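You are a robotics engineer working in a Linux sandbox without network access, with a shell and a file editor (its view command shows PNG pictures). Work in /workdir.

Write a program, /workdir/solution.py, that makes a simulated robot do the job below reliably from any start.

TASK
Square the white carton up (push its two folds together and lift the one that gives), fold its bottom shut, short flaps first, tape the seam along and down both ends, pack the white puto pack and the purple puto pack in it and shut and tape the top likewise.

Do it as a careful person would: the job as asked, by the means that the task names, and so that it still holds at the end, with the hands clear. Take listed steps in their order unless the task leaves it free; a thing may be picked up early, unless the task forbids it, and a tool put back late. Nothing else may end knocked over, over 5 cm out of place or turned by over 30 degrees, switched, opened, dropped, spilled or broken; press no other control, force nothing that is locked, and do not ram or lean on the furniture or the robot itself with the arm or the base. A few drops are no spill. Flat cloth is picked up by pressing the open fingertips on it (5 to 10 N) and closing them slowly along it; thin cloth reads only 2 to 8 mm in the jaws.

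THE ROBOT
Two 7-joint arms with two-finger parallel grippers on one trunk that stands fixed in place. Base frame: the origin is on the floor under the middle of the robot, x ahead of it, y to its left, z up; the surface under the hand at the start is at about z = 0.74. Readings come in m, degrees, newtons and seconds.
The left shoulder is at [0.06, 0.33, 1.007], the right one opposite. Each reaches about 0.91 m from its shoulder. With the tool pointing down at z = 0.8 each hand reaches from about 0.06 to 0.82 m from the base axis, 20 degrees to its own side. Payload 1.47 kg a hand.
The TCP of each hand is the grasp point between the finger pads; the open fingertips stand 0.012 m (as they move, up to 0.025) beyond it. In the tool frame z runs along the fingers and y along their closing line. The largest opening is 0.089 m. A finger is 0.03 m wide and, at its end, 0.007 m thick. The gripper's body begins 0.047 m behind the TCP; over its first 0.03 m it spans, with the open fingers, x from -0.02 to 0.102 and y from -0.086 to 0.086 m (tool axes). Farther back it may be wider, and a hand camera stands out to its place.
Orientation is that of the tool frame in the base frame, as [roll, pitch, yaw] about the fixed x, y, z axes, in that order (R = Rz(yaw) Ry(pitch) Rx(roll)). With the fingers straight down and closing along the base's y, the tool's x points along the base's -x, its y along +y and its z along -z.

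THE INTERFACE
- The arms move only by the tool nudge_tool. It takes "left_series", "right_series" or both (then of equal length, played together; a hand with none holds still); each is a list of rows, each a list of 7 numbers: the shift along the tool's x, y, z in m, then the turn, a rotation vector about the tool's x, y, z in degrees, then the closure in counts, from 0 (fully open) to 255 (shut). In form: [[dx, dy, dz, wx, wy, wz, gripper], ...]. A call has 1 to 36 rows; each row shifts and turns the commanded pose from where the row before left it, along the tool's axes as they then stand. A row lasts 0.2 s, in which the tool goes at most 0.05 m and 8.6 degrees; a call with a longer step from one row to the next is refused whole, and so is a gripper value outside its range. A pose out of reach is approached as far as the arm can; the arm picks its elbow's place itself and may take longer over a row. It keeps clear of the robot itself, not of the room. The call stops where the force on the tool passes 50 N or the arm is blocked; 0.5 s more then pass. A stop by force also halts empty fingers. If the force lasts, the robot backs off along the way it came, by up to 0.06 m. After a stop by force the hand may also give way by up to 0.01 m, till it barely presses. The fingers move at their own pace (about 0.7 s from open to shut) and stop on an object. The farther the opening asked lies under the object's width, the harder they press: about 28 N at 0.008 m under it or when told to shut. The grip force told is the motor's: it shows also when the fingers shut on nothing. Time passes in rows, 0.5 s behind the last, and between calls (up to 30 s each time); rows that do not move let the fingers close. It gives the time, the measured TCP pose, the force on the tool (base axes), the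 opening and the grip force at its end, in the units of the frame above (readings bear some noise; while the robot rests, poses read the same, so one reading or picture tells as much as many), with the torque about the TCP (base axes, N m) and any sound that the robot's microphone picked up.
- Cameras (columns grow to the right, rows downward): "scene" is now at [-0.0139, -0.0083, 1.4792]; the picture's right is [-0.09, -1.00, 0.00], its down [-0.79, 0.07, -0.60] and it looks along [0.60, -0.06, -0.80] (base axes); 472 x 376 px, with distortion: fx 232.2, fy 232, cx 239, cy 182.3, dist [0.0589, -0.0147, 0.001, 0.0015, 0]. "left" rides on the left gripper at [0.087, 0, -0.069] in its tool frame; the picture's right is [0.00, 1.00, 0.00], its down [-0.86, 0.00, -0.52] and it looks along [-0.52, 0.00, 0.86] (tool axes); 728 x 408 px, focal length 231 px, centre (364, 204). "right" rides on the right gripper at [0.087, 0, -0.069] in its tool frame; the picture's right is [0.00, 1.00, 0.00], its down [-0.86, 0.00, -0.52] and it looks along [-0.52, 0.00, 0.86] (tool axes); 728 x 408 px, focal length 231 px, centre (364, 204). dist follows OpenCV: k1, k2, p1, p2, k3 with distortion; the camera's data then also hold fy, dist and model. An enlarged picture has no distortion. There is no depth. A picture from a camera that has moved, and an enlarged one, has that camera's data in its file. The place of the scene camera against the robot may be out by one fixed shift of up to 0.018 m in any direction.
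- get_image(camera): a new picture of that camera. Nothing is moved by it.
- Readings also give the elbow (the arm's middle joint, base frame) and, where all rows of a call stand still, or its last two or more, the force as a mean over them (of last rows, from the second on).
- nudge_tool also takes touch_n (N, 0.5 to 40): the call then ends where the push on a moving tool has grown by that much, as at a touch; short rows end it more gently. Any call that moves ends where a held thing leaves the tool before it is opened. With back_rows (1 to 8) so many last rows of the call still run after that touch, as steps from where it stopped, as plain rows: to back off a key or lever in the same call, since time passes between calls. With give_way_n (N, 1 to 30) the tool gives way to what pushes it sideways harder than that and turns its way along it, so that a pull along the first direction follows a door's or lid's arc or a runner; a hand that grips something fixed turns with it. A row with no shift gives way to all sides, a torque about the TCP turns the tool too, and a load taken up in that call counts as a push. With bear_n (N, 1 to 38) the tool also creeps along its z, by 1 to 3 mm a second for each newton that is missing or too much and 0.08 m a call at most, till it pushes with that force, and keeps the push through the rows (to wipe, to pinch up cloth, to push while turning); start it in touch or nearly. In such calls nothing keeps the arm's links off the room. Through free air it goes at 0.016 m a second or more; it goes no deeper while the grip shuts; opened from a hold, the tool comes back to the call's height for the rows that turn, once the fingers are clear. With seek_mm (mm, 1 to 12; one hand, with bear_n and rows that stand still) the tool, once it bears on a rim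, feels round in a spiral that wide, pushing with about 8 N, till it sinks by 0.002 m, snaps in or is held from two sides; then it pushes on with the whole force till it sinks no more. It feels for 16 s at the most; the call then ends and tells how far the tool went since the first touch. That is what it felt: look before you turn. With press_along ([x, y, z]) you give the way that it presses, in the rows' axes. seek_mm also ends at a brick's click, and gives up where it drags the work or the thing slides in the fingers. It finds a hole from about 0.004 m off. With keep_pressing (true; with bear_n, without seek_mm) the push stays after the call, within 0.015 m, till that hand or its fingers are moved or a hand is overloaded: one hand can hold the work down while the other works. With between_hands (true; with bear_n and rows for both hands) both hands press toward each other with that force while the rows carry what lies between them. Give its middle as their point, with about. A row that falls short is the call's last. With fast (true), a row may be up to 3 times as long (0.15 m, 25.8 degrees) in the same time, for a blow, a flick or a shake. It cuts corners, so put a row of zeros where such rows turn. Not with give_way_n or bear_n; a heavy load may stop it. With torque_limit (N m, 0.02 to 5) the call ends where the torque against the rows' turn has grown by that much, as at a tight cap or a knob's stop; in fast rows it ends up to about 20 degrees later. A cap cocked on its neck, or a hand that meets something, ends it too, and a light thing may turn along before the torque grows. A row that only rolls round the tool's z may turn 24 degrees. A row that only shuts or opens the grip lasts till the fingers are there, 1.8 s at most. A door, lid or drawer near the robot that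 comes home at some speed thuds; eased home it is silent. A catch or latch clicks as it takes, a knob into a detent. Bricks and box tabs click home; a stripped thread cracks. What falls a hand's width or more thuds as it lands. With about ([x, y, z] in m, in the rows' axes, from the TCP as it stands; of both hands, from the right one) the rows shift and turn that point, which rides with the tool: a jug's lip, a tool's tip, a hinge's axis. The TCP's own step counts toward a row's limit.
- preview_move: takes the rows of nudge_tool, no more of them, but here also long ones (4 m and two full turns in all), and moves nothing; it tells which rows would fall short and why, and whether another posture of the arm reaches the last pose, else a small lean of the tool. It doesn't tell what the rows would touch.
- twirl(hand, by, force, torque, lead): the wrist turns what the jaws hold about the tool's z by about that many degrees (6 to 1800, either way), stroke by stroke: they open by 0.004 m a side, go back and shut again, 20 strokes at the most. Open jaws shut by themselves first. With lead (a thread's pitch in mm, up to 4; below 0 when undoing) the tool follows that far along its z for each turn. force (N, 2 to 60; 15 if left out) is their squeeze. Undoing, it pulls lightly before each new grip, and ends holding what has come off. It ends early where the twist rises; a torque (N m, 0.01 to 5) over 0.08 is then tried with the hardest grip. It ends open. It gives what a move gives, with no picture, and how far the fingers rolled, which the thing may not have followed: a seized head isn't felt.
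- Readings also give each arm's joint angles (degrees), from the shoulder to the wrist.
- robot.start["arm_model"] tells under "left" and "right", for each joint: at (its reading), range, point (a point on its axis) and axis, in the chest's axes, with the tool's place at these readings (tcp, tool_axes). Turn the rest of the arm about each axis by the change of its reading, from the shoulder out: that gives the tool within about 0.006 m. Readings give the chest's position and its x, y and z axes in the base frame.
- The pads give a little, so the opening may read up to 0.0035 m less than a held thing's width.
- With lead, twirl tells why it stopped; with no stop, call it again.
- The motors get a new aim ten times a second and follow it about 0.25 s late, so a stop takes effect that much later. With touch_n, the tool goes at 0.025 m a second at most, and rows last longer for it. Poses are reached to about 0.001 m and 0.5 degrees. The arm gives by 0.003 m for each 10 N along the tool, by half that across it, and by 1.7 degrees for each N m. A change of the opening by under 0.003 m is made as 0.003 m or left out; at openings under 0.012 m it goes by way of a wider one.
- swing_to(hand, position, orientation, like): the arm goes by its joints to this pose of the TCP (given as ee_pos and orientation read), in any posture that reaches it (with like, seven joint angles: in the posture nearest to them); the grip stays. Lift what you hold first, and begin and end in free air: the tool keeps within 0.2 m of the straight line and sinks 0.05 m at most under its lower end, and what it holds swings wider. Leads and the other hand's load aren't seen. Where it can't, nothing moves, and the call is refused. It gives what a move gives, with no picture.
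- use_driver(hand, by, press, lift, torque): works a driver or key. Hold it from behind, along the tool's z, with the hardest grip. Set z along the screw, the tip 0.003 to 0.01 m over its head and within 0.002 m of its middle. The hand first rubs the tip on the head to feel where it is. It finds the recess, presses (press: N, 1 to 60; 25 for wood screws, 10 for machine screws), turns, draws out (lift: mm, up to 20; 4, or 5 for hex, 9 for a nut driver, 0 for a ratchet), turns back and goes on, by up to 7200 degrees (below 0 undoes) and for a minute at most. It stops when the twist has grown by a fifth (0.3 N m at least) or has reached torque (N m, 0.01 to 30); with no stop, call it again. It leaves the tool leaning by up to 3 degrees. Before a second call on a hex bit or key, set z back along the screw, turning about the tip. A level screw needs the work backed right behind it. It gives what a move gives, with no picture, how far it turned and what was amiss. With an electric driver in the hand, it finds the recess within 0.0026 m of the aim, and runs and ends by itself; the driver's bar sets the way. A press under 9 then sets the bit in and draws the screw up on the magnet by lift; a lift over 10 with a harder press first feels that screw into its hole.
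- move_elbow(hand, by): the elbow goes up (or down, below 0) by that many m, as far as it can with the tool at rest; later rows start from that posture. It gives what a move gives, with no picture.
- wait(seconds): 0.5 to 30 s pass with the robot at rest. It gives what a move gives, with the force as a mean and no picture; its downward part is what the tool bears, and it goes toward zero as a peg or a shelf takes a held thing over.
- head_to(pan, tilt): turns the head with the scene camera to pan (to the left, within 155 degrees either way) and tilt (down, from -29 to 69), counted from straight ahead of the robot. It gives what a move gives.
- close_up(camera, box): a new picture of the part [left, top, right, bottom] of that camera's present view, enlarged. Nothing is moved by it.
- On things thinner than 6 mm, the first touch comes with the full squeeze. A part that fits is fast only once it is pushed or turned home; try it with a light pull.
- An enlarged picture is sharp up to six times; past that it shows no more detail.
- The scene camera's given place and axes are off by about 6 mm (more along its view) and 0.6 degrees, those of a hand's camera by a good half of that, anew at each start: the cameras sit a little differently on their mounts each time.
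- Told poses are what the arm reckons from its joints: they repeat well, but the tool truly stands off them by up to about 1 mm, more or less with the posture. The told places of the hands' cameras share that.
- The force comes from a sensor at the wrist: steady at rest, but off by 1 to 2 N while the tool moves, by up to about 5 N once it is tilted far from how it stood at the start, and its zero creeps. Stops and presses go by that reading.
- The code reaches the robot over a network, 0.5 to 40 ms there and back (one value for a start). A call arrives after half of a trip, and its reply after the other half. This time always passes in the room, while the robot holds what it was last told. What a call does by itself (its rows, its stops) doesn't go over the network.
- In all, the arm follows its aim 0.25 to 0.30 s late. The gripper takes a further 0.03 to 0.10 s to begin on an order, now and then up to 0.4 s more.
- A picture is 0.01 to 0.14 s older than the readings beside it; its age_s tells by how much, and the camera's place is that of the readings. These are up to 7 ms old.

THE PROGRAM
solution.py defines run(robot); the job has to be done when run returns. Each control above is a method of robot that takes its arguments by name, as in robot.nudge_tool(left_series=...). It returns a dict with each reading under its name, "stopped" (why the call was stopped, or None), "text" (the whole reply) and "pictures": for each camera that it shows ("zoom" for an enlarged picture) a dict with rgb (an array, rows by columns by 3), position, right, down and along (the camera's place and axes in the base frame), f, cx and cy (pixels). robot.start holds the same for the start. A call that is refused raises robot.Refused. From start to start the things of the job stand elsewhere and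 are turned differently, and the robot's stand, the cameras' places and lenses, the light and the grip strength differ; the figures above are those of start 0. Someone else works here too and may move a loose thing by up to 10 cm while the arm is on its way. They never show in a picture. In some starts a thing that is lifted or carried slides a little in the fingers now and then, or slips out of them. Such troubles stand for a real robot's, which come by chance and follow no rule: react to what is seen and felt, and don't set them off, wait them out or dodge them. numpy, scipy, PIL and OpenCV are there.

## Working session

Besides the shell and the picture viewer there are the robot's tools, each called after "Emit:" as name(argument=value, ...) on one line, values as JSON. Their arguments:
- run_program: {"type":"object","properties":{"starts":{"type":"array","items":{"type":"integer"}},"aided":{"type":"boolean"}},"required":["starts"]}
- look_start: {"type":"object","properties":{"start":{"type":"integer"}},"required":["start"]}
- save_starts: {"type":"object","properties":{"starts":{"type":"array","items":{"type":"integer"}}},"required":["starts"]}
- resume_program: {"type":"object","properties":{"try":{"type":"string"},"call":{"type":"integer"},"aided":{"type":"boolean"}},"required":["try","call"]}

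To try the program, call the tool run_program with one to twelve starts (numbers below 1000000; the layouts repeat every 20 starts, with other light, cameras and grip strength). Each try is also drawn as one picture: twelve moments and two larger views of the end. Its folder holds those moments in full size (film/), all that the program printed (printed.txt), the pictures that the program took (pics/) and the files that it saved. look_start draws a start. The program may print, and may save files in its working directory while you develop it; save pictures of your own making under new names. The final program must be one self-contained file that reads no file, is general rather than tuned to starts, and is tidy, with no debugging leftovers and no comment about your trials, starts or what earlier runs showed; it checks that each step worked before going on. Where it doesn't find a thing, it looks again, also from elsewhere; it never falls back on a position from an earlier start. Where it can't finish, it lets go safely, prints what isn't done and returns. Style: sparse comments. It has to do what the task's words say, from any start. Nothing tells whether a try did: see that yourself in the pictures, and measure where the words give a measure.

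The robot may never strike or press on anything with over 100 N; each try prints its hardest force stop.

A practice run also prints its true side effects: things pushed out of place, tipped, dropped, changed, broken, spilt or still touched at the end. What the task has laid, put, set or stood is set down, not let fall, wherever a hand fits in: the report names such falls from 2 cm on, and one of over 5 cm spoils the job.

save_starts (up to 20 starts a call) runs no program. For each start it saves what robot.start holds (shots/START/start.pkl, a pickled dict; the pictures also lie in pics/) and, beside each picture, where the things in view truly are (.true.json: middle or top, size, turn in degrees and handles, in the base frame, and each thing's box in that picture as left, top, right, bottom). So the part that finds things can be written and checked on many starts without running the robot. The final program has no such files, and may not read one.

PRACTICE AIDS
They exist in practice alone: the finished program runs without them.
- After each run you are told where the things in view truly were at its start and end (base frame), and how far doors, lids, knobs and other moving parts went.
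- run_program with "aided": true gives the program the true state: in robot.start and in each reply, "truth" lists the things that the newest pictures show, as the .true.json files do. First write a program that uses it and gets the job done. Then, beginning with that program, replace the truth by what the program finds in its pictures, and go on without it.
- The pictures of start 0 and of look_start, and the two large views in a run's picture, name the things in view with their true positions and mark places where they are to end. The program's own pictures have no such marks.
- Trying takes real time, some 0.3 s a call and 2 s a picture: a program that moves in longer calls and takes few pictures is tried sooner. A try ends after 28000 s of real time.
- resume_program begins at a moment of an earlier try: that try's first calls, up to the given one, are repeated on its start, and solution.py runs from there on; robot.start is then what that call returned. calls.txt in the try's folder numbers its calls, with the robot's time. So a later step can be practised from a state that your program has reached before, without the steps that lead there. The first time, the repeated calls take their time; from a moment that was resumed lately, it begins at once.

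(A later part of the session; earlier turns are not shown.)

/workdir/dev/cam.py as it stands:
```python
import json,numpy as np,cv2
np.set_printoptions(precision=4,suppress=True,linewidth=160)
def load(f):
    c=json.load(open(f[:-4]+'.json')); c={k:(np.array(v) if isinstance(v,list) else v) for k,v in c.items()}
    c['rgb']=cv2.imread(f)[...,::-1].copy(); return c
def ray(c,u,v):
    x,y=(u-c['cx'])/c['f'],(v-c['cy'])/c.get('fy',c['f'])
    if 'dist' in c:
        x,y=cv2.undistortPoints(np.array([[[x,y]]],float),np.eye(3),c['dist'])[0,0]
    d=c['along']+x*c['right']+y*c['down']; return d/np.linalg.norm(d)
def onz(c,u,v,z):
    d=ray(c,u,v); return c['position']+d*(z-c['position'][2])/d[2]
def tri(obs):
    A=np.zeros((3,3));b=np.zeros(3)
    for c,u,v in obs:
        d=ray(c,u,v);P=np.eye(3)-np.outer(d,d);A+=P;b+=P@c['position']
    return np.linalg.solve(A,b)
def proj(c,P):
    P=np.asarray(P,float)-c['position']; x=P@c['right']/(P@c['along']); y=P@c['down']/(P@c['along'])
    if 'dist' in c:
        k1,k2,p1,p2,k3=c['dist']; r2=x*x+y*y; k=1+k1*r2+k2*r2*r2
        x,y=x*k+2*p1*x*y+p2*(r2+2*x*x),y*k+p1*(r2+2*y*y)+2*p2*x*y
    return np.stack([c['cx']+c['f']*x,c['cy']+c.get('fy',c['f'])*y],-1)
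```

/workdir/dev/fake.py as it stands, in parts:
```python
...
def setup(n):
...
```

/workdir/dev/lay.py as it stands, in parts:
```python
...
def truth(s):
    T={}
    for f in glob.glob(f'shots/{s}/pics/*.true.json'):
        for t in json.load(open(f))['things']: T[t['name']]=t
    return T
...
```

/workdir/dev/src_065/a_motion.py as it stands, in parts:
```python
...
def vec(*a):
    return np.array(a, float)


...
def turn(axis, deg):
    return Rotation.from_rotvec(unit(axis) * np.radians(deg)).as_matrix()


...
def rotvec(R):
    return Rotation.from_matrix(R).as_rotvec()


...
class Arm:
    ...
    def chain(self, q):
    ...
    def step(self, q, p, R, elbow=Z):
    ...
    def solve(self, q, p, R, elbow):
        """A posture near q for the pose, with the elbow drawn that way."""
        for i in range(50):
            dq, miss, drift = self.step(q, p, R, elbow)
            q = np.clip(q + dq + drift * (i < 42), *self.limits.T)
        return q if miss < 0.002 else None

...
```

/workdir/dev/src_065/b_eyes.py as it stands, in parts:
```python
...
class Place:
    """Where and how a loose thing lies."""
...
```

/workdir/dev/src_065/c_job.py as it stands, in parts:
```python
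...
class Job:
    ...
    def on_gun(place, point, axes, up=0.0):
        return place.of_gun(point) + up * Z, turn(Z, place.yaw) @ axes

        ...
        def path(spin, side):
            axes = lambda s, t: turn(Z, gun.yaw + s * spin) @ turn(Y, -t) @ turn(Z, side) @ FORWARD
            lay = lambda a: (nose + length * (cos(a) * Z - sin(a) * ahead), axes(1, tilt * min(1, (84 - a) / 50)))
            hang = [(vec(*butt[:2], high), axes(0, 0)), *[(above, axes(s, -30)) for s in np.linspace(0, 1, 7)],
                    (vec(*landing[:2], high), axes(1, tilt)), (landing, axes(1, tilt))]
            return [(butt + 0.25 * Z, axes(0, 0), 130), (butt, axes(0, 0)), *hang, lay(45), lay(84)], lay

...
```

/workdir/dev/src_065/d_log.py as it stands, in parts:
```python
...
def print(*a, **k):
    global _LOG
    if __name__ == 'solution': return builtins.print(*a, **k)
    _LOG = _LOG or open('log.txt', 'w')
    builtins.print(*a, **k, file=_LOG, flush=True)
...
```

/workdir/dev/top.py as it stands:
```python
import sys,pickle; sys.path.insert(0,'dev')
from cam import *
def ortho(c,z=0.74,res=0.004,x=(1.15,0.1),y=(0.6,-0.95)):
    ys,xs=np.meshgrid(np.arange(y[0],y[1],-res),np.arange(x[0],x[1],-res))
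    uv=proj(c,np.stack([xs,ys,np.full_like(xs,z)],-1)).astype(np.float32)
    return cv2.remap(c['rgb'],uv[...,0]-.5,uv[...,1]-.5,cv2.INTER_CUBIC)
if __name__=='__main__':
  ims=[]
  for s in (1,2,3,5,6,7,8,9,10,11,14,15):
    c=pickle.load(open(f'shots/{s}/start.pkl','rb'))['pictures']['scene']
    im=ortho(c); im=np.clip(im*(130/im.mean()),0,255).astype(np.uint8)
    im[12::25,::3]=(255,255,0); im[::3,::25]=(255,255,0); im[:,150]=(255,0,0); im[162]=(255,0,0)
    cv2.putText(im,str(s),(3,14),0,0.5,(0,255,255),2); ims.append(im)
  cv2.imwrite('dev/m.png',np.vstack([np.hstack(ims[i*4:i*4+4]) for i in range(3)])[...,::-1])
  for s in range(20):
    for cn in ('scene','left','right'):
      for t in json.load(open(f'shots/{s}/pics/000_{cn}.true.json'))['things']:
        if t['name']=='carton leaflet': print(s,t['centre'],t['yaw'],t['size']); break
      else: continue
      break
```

```bash
cd /workdir && cat dev/src/d_log.py dev/exp.py dev/fake.py dev/ev.sh dev/lg.py
```

```text
import inspect
np.set_printoptions(precision=3, suppress=True, linewidth=200)
import builtins, traceback
_LOG = None
def print(*a, **k):
    global _LOG
    if __name__ == 'solution': return builtins.print(*a, **k)
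    _LOG = _LOG or open('log.txt', 'w')
    builtins.print(*a, **k, file=_LOG, flush=True)
def guarded(fn):
    def run(robot):
        try: fn(robot)
        except Exception as e:
            print(traceback.format_exc()); builtins.print('FAILED', repr(e)[:200], [f'{f.name}:{f.lineno}' for f in traceback.extract_tb(e.__traceback__)][-5:])
    return run
def _where():
    f = [x for x in inspect.stack(0) if x.frame.f_locals.get('self').__class__.__name__ == 'Job']
    return f"{f[0].function}:{f[0].lineno}" if f else ''
def _logged(fn):
    def w(self, *a, **k):
        hs = [a[0]] if isinstance(a[0], str) else list(a[0])
        try:
            return fn(self, *a, **k)
        finally:
            n = self.now; o = f"{n['time']:.0f} {_where()} {'SW' if fn.__name__ == 'swing' else ''}"
            for h in hs:
                p = self.pose(h)[0]; e = (p - self.aim[h][0]) * 1000
                o += f" {h[0]}{p} F{self.force(h)}" + (f" e{e.round(0)}" if np.linalg.norm(e) > 2 else '')
                if fn.__name__ == 'swing' or k.get('step') == 0.04: o += f" q{np.degrees(self.joints(h)).round(0)}"
            extra = [l for l in n.get('text', '').split('\n') if not l.startswith(('time', 'left_', 'right_', 'chest', 'head', 'stopped', 'truth')) and 'joints allow' not in l and l.strip()]
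            if extra: o += ' !! ' + ' | '.join(extra)[:400]
            print(' '.join(o.replace('. ', ' ').replace('.]', ']').replace('[ ', '[').split()), (n['stopped'] or '').replace('the force on the tool changed by as much as was asked', 'touch').replace('stopped in ', '').split(';')[0][:90], n.get('sound') or '')
    return w
Hands.move = _logged(Hands.move); Hands.swing = _logged(Hands.swing)
_init = Hands.__init__
def _hands(self, robot):
    if 'arm_model' not in robot.start: robot.start['arm_model'] = ARM_MODEL
    _init(self, robot)
    for h in HANDS:
        if self.now[h + '_grip_force'] > 5: self.grip[h] = 255 if self.gap(h) < 0.04 else 125
Hands.__init__ = _hands
ARM_MODEL = {"left": {"at": [40.29, -7.44, -11.89, 121.38, -1.65, 65.94, -150.81], "range": [[-175.0, 175.0], [-116.0, 118.0], [-175.0, 175.0], [-3.0, 181.0], [-175.0, 175.0], [-95.0, 178.0], [-175.0, 175.0]], "point": [[0.06, 0.33, 0.0], [0.06, 0.33, 0.0], [0.031, 0.3545, 0.2905], [0.0769, 0.3299, 0.2972], [0.3786, 0.164, 0.2281], [0.3786, 0.164, 0.2281], [0.4449, 0.1269, 0.1311]], "axis": [[0.0, 0.0, -1.0], [0.6466, 0.7628, 0.0], [0.0988, -0.0838, -0.9916], [0.477, 0.8785, -0.0267], [-0.7971, 0.4452, 0.4081], [0.4874, 0.8732, -0.0004], [0.0006, 0.0001, 1.0]], "slides": [False, False, False, False, False, False, False], "tcp": [0.4448, 0.1269, -0.0187], "tool_axes": [[-1.0, -0.0004, 0.0006], [-0.0004, 1.0, -0.0001], [-0.0006, -0.0001, -1.0]]}, "right": {"at": [81.35, -31.15, -48.09, 121.83, -23.01, 80.95, -138.48], "range": [[-175.0, 175.0], [-116.0, 118.0], [-175.0, 175.0], [-3.0, 181.0], [-175.0, 175.0], [-95.0, 178.0], [-175.0, 175.0]], "point": [[0.06, -0.33, 0.0], [0.06, -0.33, 0.0], [0.0372, -0.4798, 0.2508], [0.0804, -0.456, 0.2689], [0.362, -0.2469, 0.2853], [0.362, -0.2469, 0.2853], [0.4189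, -0.1966, 0.1883]], "axis": [[0.0, 0.0, 1.0], [-0.9886, 0.1504, 0.0], [-0.0778, -0.5114, 0.8558], [-0.5646, 0.7301, 0.3849], [0.7391, 0.6548, -0.1578], [-0.6633, 0.7484, -0.0012], [0.0004, -0.0012, -1.0]], "slides": [False, False, False, False, False, False, False], "tcp": [0.419, -0.1968, 0.0385], "tool_axes": [[-1.0, -0.0004, -0.0004], [-0.0004, 1.0, -0.0012], [0.0004, -0.0012, -1.0]]}}


# vision logging: every view is saved with the truth, where there is one
import pickle
_T, _N = {}, [0]
def _view(self, camera):
    r = self.robot.get_image(camera=camera); p = dict(r['pictures'][camera]); fresh = set()
    for t in r.get('truth') or []: _T[t['name']] = t; fresh.add(t['name'])
    _N[0] += 1; q = dict(p); q['rgb'] = cv2.imencode('.png', np.asarray(p['rgb']))[1]
    pickle.dump(dict(where=_where(), by=inspect.stack(0)[1].function, camera=camera, pics={camera: q}, truth=dict(_T), fresh=fresh, shift=self.scene_shift), open(f'view{_N[0]:03d}.pkl', 'wb'))
    return View(p, self.scene_shift * (camera == "scene"))
Eyes.view = _view
def _box_truth(stance):
    P = lambda n: vec(*_T['white carton ' + n]['centre'])
    if stance == 'flat':
        a, b = P('left wall'), P('back wall'); u = unit((b - a) * [1, 1, 0]); return a + .111 * u, np.degrees(np.arctan2(u[1], u[0])) + 90
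    a, b = P('left wall'), P('right wall'); d = a - b
    return (a + b) / 2, wrap(np.degrees(np.arctan2(d[1], d[0])) - 90, 180)
def _told(name):
    fn = getattr(Eyes, name)
    def w(self, *a, **k):
        r = fn(*a, **k) if name == 'table_end' else fn(self, *a, **k); o = r
        try:
            if isinstance(r, Box):
                o = f"{r.stance} {r.centre[:2]} {r.yaw:.1f}"
                c, y = _box_truth(r.stance); o += f" err{((r.centre - c)[:2] * 1000).round()} {wrap(r.yaw - y):.1f}"
            elif isinstance(r, Place):
                o = f"{a[0]} {r.stance.split()[0]} {r.centre[:2]} {r.yaw:.0f} s={r.score:.2f}"
                t = _T['red tape gun' if a[0] == GUN else a[0].replace(' ', ' puto ')]
                o += f" err{((r.centre - t['centre'])[:2] * 1000).round()} {wrap(r.yaw - t['yaw'], 180):.0f} t{t.get('tilt')}"
            elif name == 'held_gun':
                o = f"pitch {np.degrees(rotvec(r[0] @ HELD.T)[1]):.1f} grip {((ROLL - r[0] @ r[1] - HANDLE) * 1000).round()}"
        except KeyError: pass
        if name != 'moved' or r: print(f'   V{_N[0]} {name}', o)
        return r
    setattr(Eyes, name, w)
for _n in 'thing table_end search carton moved reversed flap taped inside held_gun'.split(): _told(_n)


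run = guarded(run)
"""Kinematic stand-in for the robot, to catch errors and reach problems offline."""
import sys,pickle,json,glob,numpy as np
sys.path.insert(0,'/workdir'); sys.path.insert(0,'/workdir/dev')
import solution as M
from scipy.spatial.transform import Rotation as Rot
import ik3
from lay import truth
class Fake:
    class Refused(Exception): pass
    def __init__(s,n):
        s.start=pickle.load(open(f'/workdir/shots/{n}/start.pkl','rb')); s.T=truth(n); s.start['truth']=list(s.T.values())
        s.arm={h:M.Arm(s.start['arm_model'][h],np.array([0,0,1.007])) for h in M.HANDS}
        s.q={h:np.radians(s.start[h+'_joint angles']) for h in M.HANDS}; s.g={h:0 for h in M.HANDS}; s.t=0; s.worst={}
        s.cmd={h:s.arm[h].chain(s.q[h])[:2] for h in M.HANDS}; s.wall=-0.62 if 'red tape gun' not in s.T else max(-.82,s.T['red tape gun']['centre'][1]-.21)
    def note(s,k,v):
        w=M._where().split(':')[0]; 
        if v[0]<s.worst.get((w,k),(9e9,))[0]: s.worst[w,k]=(*v,M._where())
    def check(s):
        for h in M.HANDS:
            m,j=ik3.margin(h,s.q[h][None]); s.note('lim',(m,h,j)); s.note('clr',(*ik3.clear(h,s.q[h],s.wall),h))
        a,b=(ik3.caps(h,s.q[h]) for h in M.HANDS)
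        s.note('arms',min((ik3.segd(*a[i][:2],*b[k][:2])-a[i][2]-b[k][2],i,k) for i in a for k in b))
    def reply(s,stopped=None):
        r=dict(stopped=stopped,time=s.t,text='')
        for h in M.HANDS:
            p,R=s.arm[h].chain(s.q[h])[:2]; gap=0.0887*(1-s.g[h]/255)
            if s.g[h]==125: gap=.055
            if s.g[h]==255: gap=.021
            r.update({h+'_ee_pos':p,h+'_orientation':Rot.from_matrix(R).as_euler('xyz',degrees=True),h+'_wrist_force':[0,0,8*(M._where().startswith('square') and h=='right' and p[2]<.93 and p[2]>.895)],h+'_finger_gap':gap,h+'_joint angles':np.degrees(s.q[h]),h+'_grip_force':0,h+'_elbow':s.arm[h].chain(s.q[h])[2][3]})
        return r
    def nudge_tool(s,touch_n=None,**k):
        if M._where().startswith(('take_pack','grip_gun','pack:','set_pack')): touch_n=None
        n=len(next(iter(k.values()))); assert 1<=n<=36
        for i in range(int(n*0.55) if touch_n else n):
            for h in M.HANDS:
                if h+'_series' in k:
                    r=np.array(k[h+'_series'][i]); assert np.linalg.norm(r[:3])<=.05 and np.linalg.norm(r[3:6])<=8.6 and 0<=r[6]<=255
                    p,R=s.cmd[h]; s.cmd[h]=(p+R@r[:3],R@Rot.from_rotvec(r[3:6],degrees=True).as_matrix()); s.g[h]=r[6]
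                    for _ in range(3): s.q[h]=np.clip(s.q[h]+s.arm[h].step(s.q[h],*s.cmd[h])[0],*s.arm[h].limits.T)
            s.t+=.2
            if i%3==2 or i==n-1: s.check()
        s.t+=.5
        return s.reply('the force on the tool changed by as much as was asked' if touch_n else None)
    def swing_to(s,hand,position,orientation,like):
        s.cmd[hand]=(np.array(position),Rot.from_euler('xyz',orientation,degrees=True).as_matrix()); q0=s.q[hand]
        for a in np.linspace(0,1,8): s.q[hand]=q0+a*(np.radians(like)-q0); s.check()
        s.t+=4; return s.reply()
    def move_elbow(s,hand,by): return s.reply()
    def wait(s,seconds): s.t+=seconds; return s.reply()
    def get_image(s,camera): return {}
    def close_up(s,camera,box): return {}

WALLS={0:-.734,1:-.739,2:-.826,3:-.632,4:-.634,5:-.782,6:-.636,7:-.635,8:-.747,9:-.783,10:-.633,11:-.733,12:-.738,13:-.636,14:-.788,15:-.69,16:-.682,17:-.784,18:-.684,19:-.681}
G={1:(.57,-.511,13),3:(.36,-.416,0),5:(.472,-.606,22),12:(.48,-.55,20),15:(.598,-.514,25)}
def setup(n):
    r=Fake(n); r.wall=WALLS[n]; j=M.Job(r); E=j.eyes; T=r.T
    if 'red tape gun' not in T: T['red tape gun']=dict(centre=G[n][:2],yaw=G[n][2])
    def thing(name,*a,**k):
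        t=T['red tape gun' if name==M.GUN else name.replace(' ',' puto ')]
        return j.places.get(name) or M.Place(t['centre'],t['yaw'])
    a,b=(np.array(T['white carton '+k]['centre']) for k in ('left wall','back wall')); u=M.unit((b-a)*[1,1,0])
    E.thing=thing; E.carton=lambda *g:g[0]; E.search=lambda box:box.at(a+.111*u,np.degrees(np.arctan2(u[1],u[0]))+90)
    E.moved=E.reversed=lambda b:False; E.flap=lambda *a:60; E.taped=lambda b:b.flaps==M.SHUT; E.inside=lambda *a:True
    E.table_end=lambda g:r.wall; E.held_gun=lambda p,R:(M.HELD,M.HELD.T@(M.ROLL-M.HANDLE))
    j.roll=lambda *st,step=.006:j.hands.go('right',*[j.pressing(*x) for x in st],step=step,twist=4); j.hands.bear=lambda *a:None
    return r,j
def report(n,r,fn):
    import io,contextlib
    o=io.StringIO()
    with contextlib.redirect_stdout(o):
        try: fn(); e=''
        except M.Trouble as x: e=str(x)+' | '+(o.getvalue().splitlines() or [''])[-1]
    open(f'/tmp/fake{n}.txt','w').write(o.getvalue())
    return ' '.join(map(str,(n,f'{r.t:.0f}s',o.getvalue().count('SW'),'swings',e,[(k[1],round(float(v[0]),3),*v[1:]) for k,v in r.worst.items() if v[0]<{'lim':8,'clr':.015,'arms':.015}[k[1]]])))
def whole(n):
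    r,j=setup(n)
    return report(n,r,lambda:[step(*how) for _,step,*how in j.steps()])
if __name__=='__main__':
    from multiprocessing import Pool
    with Pool(2) as P:
        for o in P.imap(whole,map(int,sys.argv[1:])): print(o,flush=True)
#!/bin/bash
# ev.sh RUN[_startN] [width]: troubles, sounds and in-hand poses of each start
case $1 in *_*) P=/workdir/runs/$1;; *) P="/workdir/runs/$1_start*";; esac
for d in $P; do echo "== ${d##*/}"; grep -E "^[A-Za-z][A-Za-z_ ]+: |^The carton|heard: [^r]|^solution.Trouble|^Trouble" $d/log.txt | sed 's/ q\[[^]]*\]//; s/\b0\./\./g; s/ [rl]\[[^]]*\]//; s/!! heard://; s/  */ /g; s/; the commanded pose.*//; s/stopped in row [0-9]* //; s/ e\[[^]]*\]//' | cut -c1-${2:-110} | tr '\n' ';' ; echo; done
import sys,glob,re
# lg.py START PATTERN [n]: compact log lines
d=sorted(glob.glob(f'/workdir/runs/*_start{sys.argv[1]}'))[-1]
L=[re.sub(r' q\[[^]]*\]','',l.rstrip()) for l in open(d+'/log.txt')]
out=[];keep=False
for l in L:
    if re.match(r'\d+ ',l): keep=bool(re.search(sys.argv[2],l))
    if l.startswith(('Traceback','  File','During')) : keep=False
    if keep and l.strip():
        l=re.sub(r'\b0\.(\d)',r'.\1',l).replace('heard: ','').replace('tape_','').replace('_end','').replace(' (right hand)','').replace(' (left hand)','').replace(' lw=90 rw=90','')
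        l=re.sub(r'stops so far[^|]*','',l)
        if l.startswith('    ') and out: out[-1]+=' <'+l.strip()+'>'
        else: out.append(l[:int(sys.argv[4]) if len(sys.argv)>4 else 150].rstrip())
print('\n'.join(out[-int(sys.argv[3]) if len(sys.argv)>3 else 0:]))
```

```bash
cd /workdir && grep -nE "put_gun|take_gun|held_gun|tape_first_end:5(6[0-9]|7[0-4])" runs/065_start43/log.txt | cut -c1-260 | head -50; cat dev/ik3.py | head -70
```

```text
141:   V63 held_gun pitch 0.5 grip [-3. -4.  4.]
142:348 take_gun:1138 r[0.419 -0.379 1.071] F[0.3 -1.5 -2.6] q[-30 -59 18 160 44 38 -41]  
143:352 take_gun:1140 SW r[0.411 -0.372 1.155] F[0.2 -1.3 -2.7] q[ 35 -67 -27 145 -40 56 -155]  
144:   V64 held_gun pitch -0.5 grip [-2. -5.  2.]
189:422 put_gun:1153 r[0.413 -0.376 1.153] F[-0.7 0.4 4.6] e[0 0 4] q[ 33 -65 -27 145 -37 55 -158]  
190:423 put_gun:1154 SW r[0.413 -0.376 1.151] F[0 0.3 4.2] q[ 33 -65 -27 145 -37 55 -158] !! heard: thud stopped (right hand): the held thing left the tool 
375:   V139 held_gun pitch 0.5 grip [-3. -4.  5.]
376:946 take_gun:1138 r[0.42 -0.38 1.071] F[0.4 -1.6 -2.6] q[-30 -59 18 160 44 38 -41]  
377:949 take_gun:1140 SW r[0.41 -0.374 1.081] F[0.3 -1.6 -2.7] q[ 30 -70 -33 158 -46 47 -154]  
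378:   V140 held_gun pitch -0.5 grip [-2. -5.  3.]
423:1023 put_gun:1153 r[0.411 -0.378 1.074] F[-0.1 0.4 0.1] q[ 29 -68 -33 158 -45 46 -155]  
424:1026 put_gun:1154 SW r[0.42 -0.38 1.07] F[0.2 0.3 0.2] q[-28 -58 16 161 42 36 -40]  
425:   V141 held_gun pitch -4.0 grip [-8. -5.  6.]
426:1029 put_gun:1156 r[0.426 -0.473 0.839] F[-0.2 -0.7 0.4] q[57 -58 -86 170 38 -35 -93] !! the right forearm leant on something, up to 48 N | hardest press of base, trunk or arm so far: 46 N | stops so far: 1 row 8 (right hand): the arm was blocked 
430:   V142 held_gun pitch -4.0 grip [-8. -5.  5.]
431:1037 put_gun:1156 r[0.428 -0.473 0.846] F[-0.2 -0.2 0.2] q[56 -54 -85 170 34 -33 -87] !! the right forearm leant on something, up to 43 N | hardest press of base, trunk or arm so far: 46 N | stops so far: 2 row 8 (right hand): the arm was blocked 
435:   V143 held_gun pitch -4.0 grip [-8. -5.  5.]
436:1046 put_gun:1156 r[0.412 -0.466 0.816] F[1.1 -1.5 0.8] q[59 -58 -91 171 35 -37 -90] !! the right forearm leant on something, up to 105 N | hardest press of base, trunk or arm so far: 105 N | stops so far: 3 row 8 (right hand): the arm was blocked 
456:   V144 held_gun pitch -7.0 grip [-10.  -5.   7.]
457:1066 put_gun:1156 r[0.425 -0.47 0.862] F[0 -0.1 0.3] q[52 -60 -81 172 39 -35 -93] !! the right forearm leant on something, up to 47 N | hardest press of base, trunk or arm so far: 105 N | stops so far: 9 row 8 (right hand): the arm was blocked 
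464:   V145 held_gun pitch -7.0 grip [-10.  -5.   7.]
465:1074 put_gun:1156 r[0.425 -0.474 0.842] F[0 -0.5 0.2] q[56 -62 -90 171 31 -38 -92] !! the right forearm leant on something, up to 48 N | hardest press of base, trunk or arm so far: 105 N | stops so far: 11 row 8 (right hand): the arm was blocked 
469:   V146 held_gun pitch -7.0 grip [-10.  -5.   7.]
470:1082 put_gun:1156 r[0.422 -0.475 0.841] F[-0.4 -1 -0.4] q[55 -64 -89 171 33 -38 -95] !! the right forearm leant on something, up to 39 N | hardest press of base, trunk or arm so far: 105 N | stops so far: 12 row 8 (right hand): the arm was blocked 
479:   V147 held_gun pitch -7.5 grip [-10.  -5.   6.]
480:1091 put_gun:1156 r[0.425 -0.474 0.854] F[-0.2 -0.1 0.3] q[54 -64 -84 171 39 -37 -98] !! the right forearm leant on something, up to 41 N | hardest press of base, trunk or arm so far: 105 N | stops so far: 15 row 9 (right hand): the arm was blocked 
494:   V148 held_gun pitch -7.5 grip [-11.  -5.   6.]
495:1103 put_gun:1156 r[0.422 -0.473 0.861] F[-0.4 -1.2 -0.8] q[ 53 -64 -80 171 44 -37 -100] !! the right forearm leant on something, up to 37 N | hardest press of base, trunk or arm so far: 105 N | stops so far: 20 row 8 (right hand): the arm was blocked 
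499:   V149 held_gun pitch -7.0 grip [-11.  -5.   6.]
500:1110 put_gun:1156 r[0.424 -0.477 0.863] F[0 -0.2 4.4] q[ 52 -65 -81 170 44 -36 -100] !! the right forearm leant on something, up to 40 N | heard: thud | hardest press of base, trunk or arm so far: 105 N | stops so far: 21 row 8 (right hand): the arm was bl
import sys; sys.path.insert(0,'dev')
from lib1 import *
import pickle
ST=pickle.load(open('/workdir/shots/0/start.pkl','rb'))
ARM={h:Arm(ST['arm_model'][h]) for h in HANDS}
def segd(a,b,c,d,n=9):
    s=np.linspace(0,1,n)[:,None]; P=a+s*(b-a); u=d-c; k=np.clip((P-c)@u/(u@u+1e-12),0,1)[:,None]
    return np.linalg.norm(P-c-k*u,axis=1).min()
def caps(h,q):
    p,R,P,J=ARM[h].fk(q); A=J[3:].T
    sh=V(.06,.33*S[h],1.007); el=P[3]; w=p-0.247*R[:,2]
    k=sh+A[2]*((el-sh)@A[2]); f0=P[4]+A[4]*((el-P[4])@A[4]); f1=P[4]+A[4]*((w-P[4])@A[4])
    return dict(up=(sh,k,.06),el=(k,f0,.06),fore=(f0,f1,.048),wr=(f1,w,.048),hand=(w,p-.09*R[:,2],.048),cam=(p+R@V(.09,0,-.08),p+R@V(.04,0,-.16),.022),fing=(p-.07*R[:,2],p+.01*R[:,2],.025))
MAST=(V(-.08,0,.7),V(-.08,0,1.5),.03)
def clear(h,q,wall=-.66):
    c=caps(h,q); m=[]
    for n,(a,b,r) in c.items():
        m.append((segd(a,b,*MAST[:2])-r-MAST[2],n+'-mast'))
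        m.append((min(a[1],b[1])-r-wall,n+'-wall'))
        if n in('up','el','fore','wr'): m.append((min(a[2],b[2])-r-.76,n+'-table'))
        if n in('fore','wr','hand','cam'):
            for s in(1,-1): m.append((segd(a,b,V(.06,.33*s,.74),V(.06,.33*s,1.007))-r-.065,n+'-base'))
        if n in('hand','cam'): m.append((segd(a,b,*c['up'][:2])-r-.06,n+'-up'))
    return min(m)
def track(h,q,path,step=0.03):
    a=ARM[h]; Q=[]; p0,R0=a.fk(q)[:2]; worst=0
    for p,R in path:
        rv=Rot.from_matrix(R@R0.T).as_rotvec(); n=int(max(1,np.linalg.norm(p-p0)/step,np.linalg.norm(rv)/0.12))+1
        for k in range(1,n+1):
            pk=p0+(p-p0)*k/n; Rk=Rot.from_rotvec(rv*k/n).as_matrix()@R0
            for _ in range(2):
                e,J,P=a.err(q,pk,Rk); q=q+J.T@np.linalg.solve(J@J.T+1e-4*np.eye(6),e)
            Q.append(q); worst=max(worst,np.linalg.norm(e))
        p0,R0=p,R
    return np.array(Q),worst
def postures(h,p,R,n=40,seed=0):
    a=ARM[h]; rng=np.random.default_rng(seed); out=[]
    for i in range(n):
        q0=rng.uniform([-120,-80,-120,30,-170,-80,-170],[120,80,120,160,170,150,170])
        q,e=a.solve(q0,p,R,False,40)
        if e<1e-3: out.append(np.radians(q))
    return out
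def margin(h,Q):
    L=ARM[h].lim; m=np.degrees(np.minimum(Q-L[:,0],L[:,1]-Q)); return m.min(),int(m.min(0).argmin())+1
def tape_path(C,al,top,p2=326):
    v=Rz(al)@X; t=np.cross(Z,v); T=V(C[0],C[1],top)
    return [gun(T+x*t+z*Z,psi,v) for x,z,psi in ((-.15,.05,268),(-.125,-.065,268),(-.125,.012,268),(-.05,.012,268),(0,.012,285),(.05,.012,305),(.125,.012,p2),(.125,-.07,p2),(.125,-.07,298),(.16,.05,298))]
if __name__=='__main__':
  for x in map(float,sys.argv[1:]):
   for y in (-.25,-.15,-.05,.05):
    o=f'{x} {y:5.2f}'
    for al in (0,15,30,45,60):
      path=tape_path((x,y),al,.9165); best=(-9,)
      for q in postures('right',*path[0],n=24):
        Q,w=track('right',q,path)
        m,j=margin('right',Q); c=min(clear('right',k) for k in Q[::3]) if m>-20 else (-1,'')
        sc=min(m/500,c[0],0.05-w*5)
        if sc>best[0]: best=(sc,m,j,c,np.degrees(q).round(),np.degrees(Q[-8]).round())
      if len(best)>1: print(x,y,al,f'{best[0]:.3f} J{best[2]} {best[1]:.0f} {best[3][0]:.3f} {best[3][1]}',best[4],best[5],flush=True)
```

```bash
cd /workdir && cat > dev/pg.py <<'EOF'
"""Joint paths of the gun's way up and down."""
import sys; sys.path.insert(0,'/workdir/dev')
from fake import *
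np.set_printoptions(precision=3,suppress=True,linewidth=200)
r,j=setup(3); arm=j.hands.arms['right']
def trace(q,poses,step=.02):
    p0,R0=arm.chain(q)[:2]; Q=[q]
    for p,R in poses:
        w=M.rotvec(R@R0.T); n=1+int(max(np.linalg.norm(p-p0)/step,np.linalg.norm(w)/.07))
        for s in np.arange(1,n+1)/n:
            for _ in range(3): q=q+arm.step(q,p0+s*(p-p0),Rot.from_rotvec(s*w).as_matrix()@R0)[0]
            Q.append(q)
        p0,R0=p,R
    return np.array(Q)
if __name__=='__main__':
    stand=M.Place((.49,-.45),3); raised=M.vec(.42,-.38,1.07),M.HELD
    og=lambda up,pitch=0:M.Job.on_gun(stand,M.HANDLE,M.turn(M.Y,pitch)@M.HELD,up)
    q=arm.solve(np.radians(M.TAKING_POSTURE),*og(0),np.zeros(3))
    Q=trace(q,[og(.09),raised])
    for k in Q: print(np.degrees(k).round(),arm.chain(k)[0],arm.chain(k)[2][3])
    print()
    Q=trace(np.radians([-28,-58,16,161,42,36,-40]),[og(.09,-4),og(0,-4)])
    for k in Q: print(np.degrees(k).round(),arm.chain(k)[0],arm.chain(k)[2][3])
EOF
python3 dev/pg.py
```

```text
[ -29.    7.    2.  154.  136.   31. -162.] [ 0.433 -0.47   0.769] [ 0.138 -0.371  1.291]
[ -29.    3.    3.  155.  133.   29. -158.] [ 0.433 -0.47   0.787] [ 0.121 -0.361  1.297]
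[ -29.   -1.    4.  156.  129.   26. -153.] [ 0.433 -0.47   0.805] [ 0.103 -0.35   1.301]
[ -28.   -5.    4.  156.  125.   24. -147.] [ 0.433 -0.47   0.823] [ 0.085 -0.339  1.303]
[ -27.   -9.    4.  157.  120.   22. -141.] [ 0.433 -0.47   0.841] [ 0.067 -0.329  1.304]
[ -26.  -13.    4.  158.  115.   21. -134.] [ 0.433 -0.47   0.859] [ 0.049 -0.32   1.304]
[ -24.  -17.    5.  159.  110.   18. -126.] [ 0.432 -0.463  0.877] [ 0.028 -0.31   1.302]
[ -22.  -22.    5.  161.  104.   16. -118.] [ 0.431 -0.455  0.894] [ 0.006 -0.303  1.298]
[ -20.  -26.    5.  162.   97.   14. -108.] [ 0.43  -0.448  0.912] [-0.016 -0.297  1.293]
[-19. -31.   6. 164.  88.  13. -96.] [ 0.429 -0.44   0.93 ] [-0.038 -0.291  1.285]
[-19. -36.   8. 166.  78.  14. -84.] [ 0.428 -0.433  0.947] [-0.058 -0.28   1.275]
[-22. -40.  11. 167.  70.  17. -74.] [ 0.426 -0.425  0.965] [-0.075 -0.264  1.264]
[-25. -45.  14. 167.  64.  21. -66.] [ 0.425 -0.418  0.982] [-0.088 -0.246  1.251]
[-28. -49.  16. 166.  59.  25. -60.] [ 0.424 -0.41   1.   ] [-0.099 -0.23   1.238]
[-30. -52.  18. 165.  56.  29. -55.] [ 0.423 -0.403  1.017] [-0.106 -0.216  1.226]
[-31. -55.  19. 164.  53.  33. -51.] [ 0.422 -0.395  1.035] [-0.112 -0.205  1.215]
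[-33. -58.  20. 162.  51.  36. -48.] [ 0.421 -0.388  1.052] [-0.116 -0.196  1.206]
[-34. -60.  20. 160.  49.  39. -44.] [ 0.42 -0.38  1.07] [-0.119 -0.188  1.198]

[-28. -58.  16. 161.  42.  36. -40.] [ 0.42  -0.38   1.068] [-0.129 -0.213  1.205]
[-27. -56.  15. 163.  44.  32. -43.] [ 0.421 -0.387  1.051] [-0.127 -0.221  1.212]
[-25. -54.  14. 165.  46.  28. -47.] [ 0.422 -0.395  1.033] [-0.123 -0.232  1.22 ]
[-22. -51.  12. 167.  49.  23. -51.] [ 0.423 -0.402  1.016] [-0.118 -0.246  1.23 ]
[-19. -48.   9. 168.  53.  19. -56.] [ 0.424 -0.41   0.999] [-0.11  -0.263  1.242]
[-14. -44.   4. 169.  57.  13. -63.] [ 0.425 -0.417  0.981] [-0.1   -0.285  1.254]
[ -7. -40.  -2. 169.  63.   7. -71.] [ 0.426 -0.425  0.964] [-0.088 -0.314  1.265]
[  5. -37. -14. 168.  72.   1. -83.] [ 0.427 -0.432  0.946] [-0.074 -0.354  1.272]
[ 30. -40. -38. 166.  79. -13. -98.] [ 0.428 -0.44   0.929] [-0.06  -0.436  1.258]
[ 42. -46. -53. 168.  64. -22. -92.] [ 0.43  -0.447  0.912] [-0.053 -0.486  1.234]
[ 47. -49. -63. 169.  55. -27. -90.] [ 0.431 -0.455  0.894] [-0.045 -0.513  1.216]
[ 52. -52. -72. 170.  47. -30. -90.] [ 0.432 -0.462  0.877] [-0.039 -0.535  1.198]
[ 55. -56. -80. 169.  41. -33. -91.] [ 0.433 -0.47   0.859] [-0.034 -0.554  1.179]
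[ 59. -59. -87. 169.  37. -37. -92.] [ 0.433 -0.47   0.841] [-0.024 -0.571  1.159]
[ 62. -63. -93. 169.  32. -40. -93.] [ 0.433 -0.47   0.823] [-0.016 -0.586  1.138]
[ 65. -66. -99. 168.  28. -43. -94.] [ 0.433 -0.47   0.805] [-0.009 -0.597  1.117]
[  67.  -70. -105.  167.   24.  -45.  -96.] [ 0.433 -0.47   0.787] [-0.004 -0.607  1.096]
[  68.  -73. -109.  166.   20.  -47.  -98.] [ 0.433 -0.47   0.769] [ 0.001 -0.613  1.075]
```

```bash
cd /workdir && cat dev/sw.py; python3 - <<'EOF'
import sys; sys.path.insert(0,'/workdir/dev')
from lay import truth
import numpy as np
for n in range(20):
    T=truth(n)
    print(n, {k:(np.round(v['centre'],2).tolist(), round(v.get('yaw',0))) for k,v in T.items() if 'carton' not in k or 'left wall' in k}, [v.get('size') for k,v in T.items() if 'leaf' in k or 'instr' in k] if n==0 else '')
EOF
```

```text
import sys; sys.path.insert(0,'/workdir/dev')
from fake import *
np.set_printoptions(precision=3,suppress=True,linewidth=200)
r,j=setup(7); arm=r.arm['right']
def path(q0,q1,n=21):
    P=np.array([arm.chain(q)[0] for q in np.linspace(q0,q1,n)]); a,b=P[0],P[-1]; u=b-a
    k=np.clip((P-a)@u/(u@u+1e-9),0,1); return P, np.linalg.norm(P-a-k[:,None]*u,axis=1).max(), min(a[2],b[2])-P[:,2].min()
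if __name__=='__main__':
    for a,b in (([-49,-12,13,147,-96,-27,73],[42,-48,-36,135,-41,45,-155]),([-18,-49,16,142,20,40,-13],[40,-54,-28,137,-39,51,-152]),([-5,-3,-13,101,14,86,70],[-49,-14,26,133,-120,-27,109])):
        P,d,s=path(np.radians(a),np.radians(b)); print(round(d,3),round(s,3)); print(P[::2].T)
0 {'white puto pack': ([0.52, 0.06, 0.76], -4), 'purple puto pack': ([0.61, 0.18, 0.76], -11), 'white carton left wall': ([0.49, -0.12, 0.75], 0), 'red tape gun': ([0.6, -0.45, 0.77], 28)} []
1 {'white puto pack': ([0.42, 0.09, 0.76], 13), 'purple puto pack': ([0.54, 0.22, 0.76], -20), 'white carton left wall': ([0.45, -0.07, 0.75], 0)} 
2 {'white puto pack': ([0.47, -0.04, 0.76], -7), 'purple puto pack': ([0.38, 0.12, 0.76], 143), 'white carton left wall': ([0.43, -0.21, 0.75], 0), 'red tape gun': ([0.48, -0.55, 0.77], 9), 'steamer cloth': ([0.77, 0.22, 0.77], 0)} 
3 {'white puto pack': ([0.42, 0.16, 0.76], 0), 'purple puto pack': ([0.38, 0.32, 0.76], 57), 'white carton left wall': ([0.37, 0.02, 0.75], 0)} 
4 {'white puto pack': ([0.55, 0.2, 0.76], 14), 'purple puto pack': ([0.47, 0.31, 0.76], 10), 'white carton left wall': ([0.52, -0.03, 0.75], 0), 'red tape gun': ([0.54, -0.43, 0.77], 27)} 
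5 {'white puto pack': ([0.52, 0.03, 0.76], -173), 'purple puto pack': ([0.36, 0.17, 0.76], -153), 'white carton left wall': ([0.37, -0.14, 0.75], 0)} 
6 {'white puto pack': ([0.55, 0.17, 0.76], -2), 'purple puto pack': ([0.62, 0.32, 0.76], -161), 'white carton left wall': ([0.52, 0.02, 0.75], 0), 'red tape gun': ([0.54, -0.42, 0.77], 10)} 
7 {'white puto pack': ([0.48, 0.16, 0.76], 176), 'purple puto pack': ([0.48, 0.32, 0.76], -67), 'white carton left wall': ([0.55, -0.01, 0.75], 0), 'red tape gun': ([0.58, -0.46, 0.77], 16)} 
8 {'white puto pack': ([0.54, 0.06, 0.76], -7), 'purple puto pack': ([0.46, 0.2, 0.76], 15), 'white carton left wall': ([0.46, -0.1, 0.75], 0), 'red tape gun': ([0.48, -0.49, 0.77], -3)} 
9 {'white puto pack': ([0.57, 0.01, 0.76], -11), 'purple puto pack': ([0.51, 0.16, 0.76], 20), 'white carton left wall': ([0.58, -0.13, 0.75], 0), 'red tape gun': ([0.62, -0.57, 0.77], -5)} 
10 {'white puto pack': ([0.54, 0.16, 0.76], 176), 'purple puto pack': ([0.61, 0.26, 0.76], 13), 'white carton left wall': ([0.57, 0.0, 0.75], 0), 'red tape gun': ([0.55, -0.41, 0.77], -3)} 
11 {'white puto pack': ([0.43, 0.08, 0.76], 158), 'purple puto pack': ([0.46, 0.22, 0.76], 163), 'white carton left wall': ([0.41, -0.09, 0.75], 0), 'red tape gun': ([0.49, -0.55, 0.77], 20), 'steamer cloth': ([0.72, 0.32, 0.77], 0)} 
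12 {'white puto pack': ([0.42, 0.05, 0.76], -3), 'purple puto pack': ([0.47, 0.22, 0.76], 129), 'white carton left wall': ([0.41, -0.1, 0.75], 0)} 
13 {'white puto pack': ([0.49, 0.13, 0.76], -14), 'purple puto pack': ([0.54, 0.29, 0.76], -27), 'red tape gun': ([0.5, -0.4, 0.77], 14), 'white carton left wall': ([0.45, -0.04, 0.75], 0), 'steamer cloth': ([0.77, 0.42, 0.77], 0)} 
14 {'white puto pack': ([0.5, -0.01, 0.76], -31), 'purple puto pack': ([0.39, 0.12, 0.76], -1), 'red tape gun': ([0.38, -0.61, 0.77], 16), 'white carton left wall': ([0.3, -0.25, 0.75], 0), 'steamer cloth': ([0.72, 0.26, 0.77], 0)} 
15 {'white puto pack': ([0.56, 0.1, 0.76], 3), 'purple puto pack': ([0.62, 0.25, 0.76], 173), 'white carton left wall': ([0.6, -0.04, 0.75], 0)} 
16 {'white puto pack': ([0.55, 0.12, 0.76], -2), 'purple puto pack': ([0.49, 0.25, 0.76], -7), 'white carton left wall': ([0.52, -0.03, 0.75], 0), 'red tape gun': ([0.54, -0.47, 0.77], 10)} 
17 {'white puto pack': ([0.49, 0.01, 0.76], -5), 'purple puto pack': ([0.46, 0.16, 0.76], -60), 'white carton left wall': ([0.54, -0.14, 0.75], 0), 'steamer cloth': ([0.82, 0.26, 0.77], 0), 'red tape gun': ([0.49, -0.54, 0.77], 18)} 
18 {'white puto pack': ([0.5, 0.11, 0.76], -165), 'purple puto pack': ([0.5, 0.26, 0.76], -28), 'white carton left wall': ([0.46, -0.04, 0.75], 0), 'red tape gun': ([0.55, -0.5, 0.77], 9)} 
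19 {'white puto pack': ([0.6, 0.13, 0.76], 2), 'purple puto pack': ([0.53, 0.26, 0.76], 164), 'white carton left wall': ([0.54, -0.08, 0.75], 0), 'red tape gun': ([0.53, -0.49, 0.77], 16)} 
```

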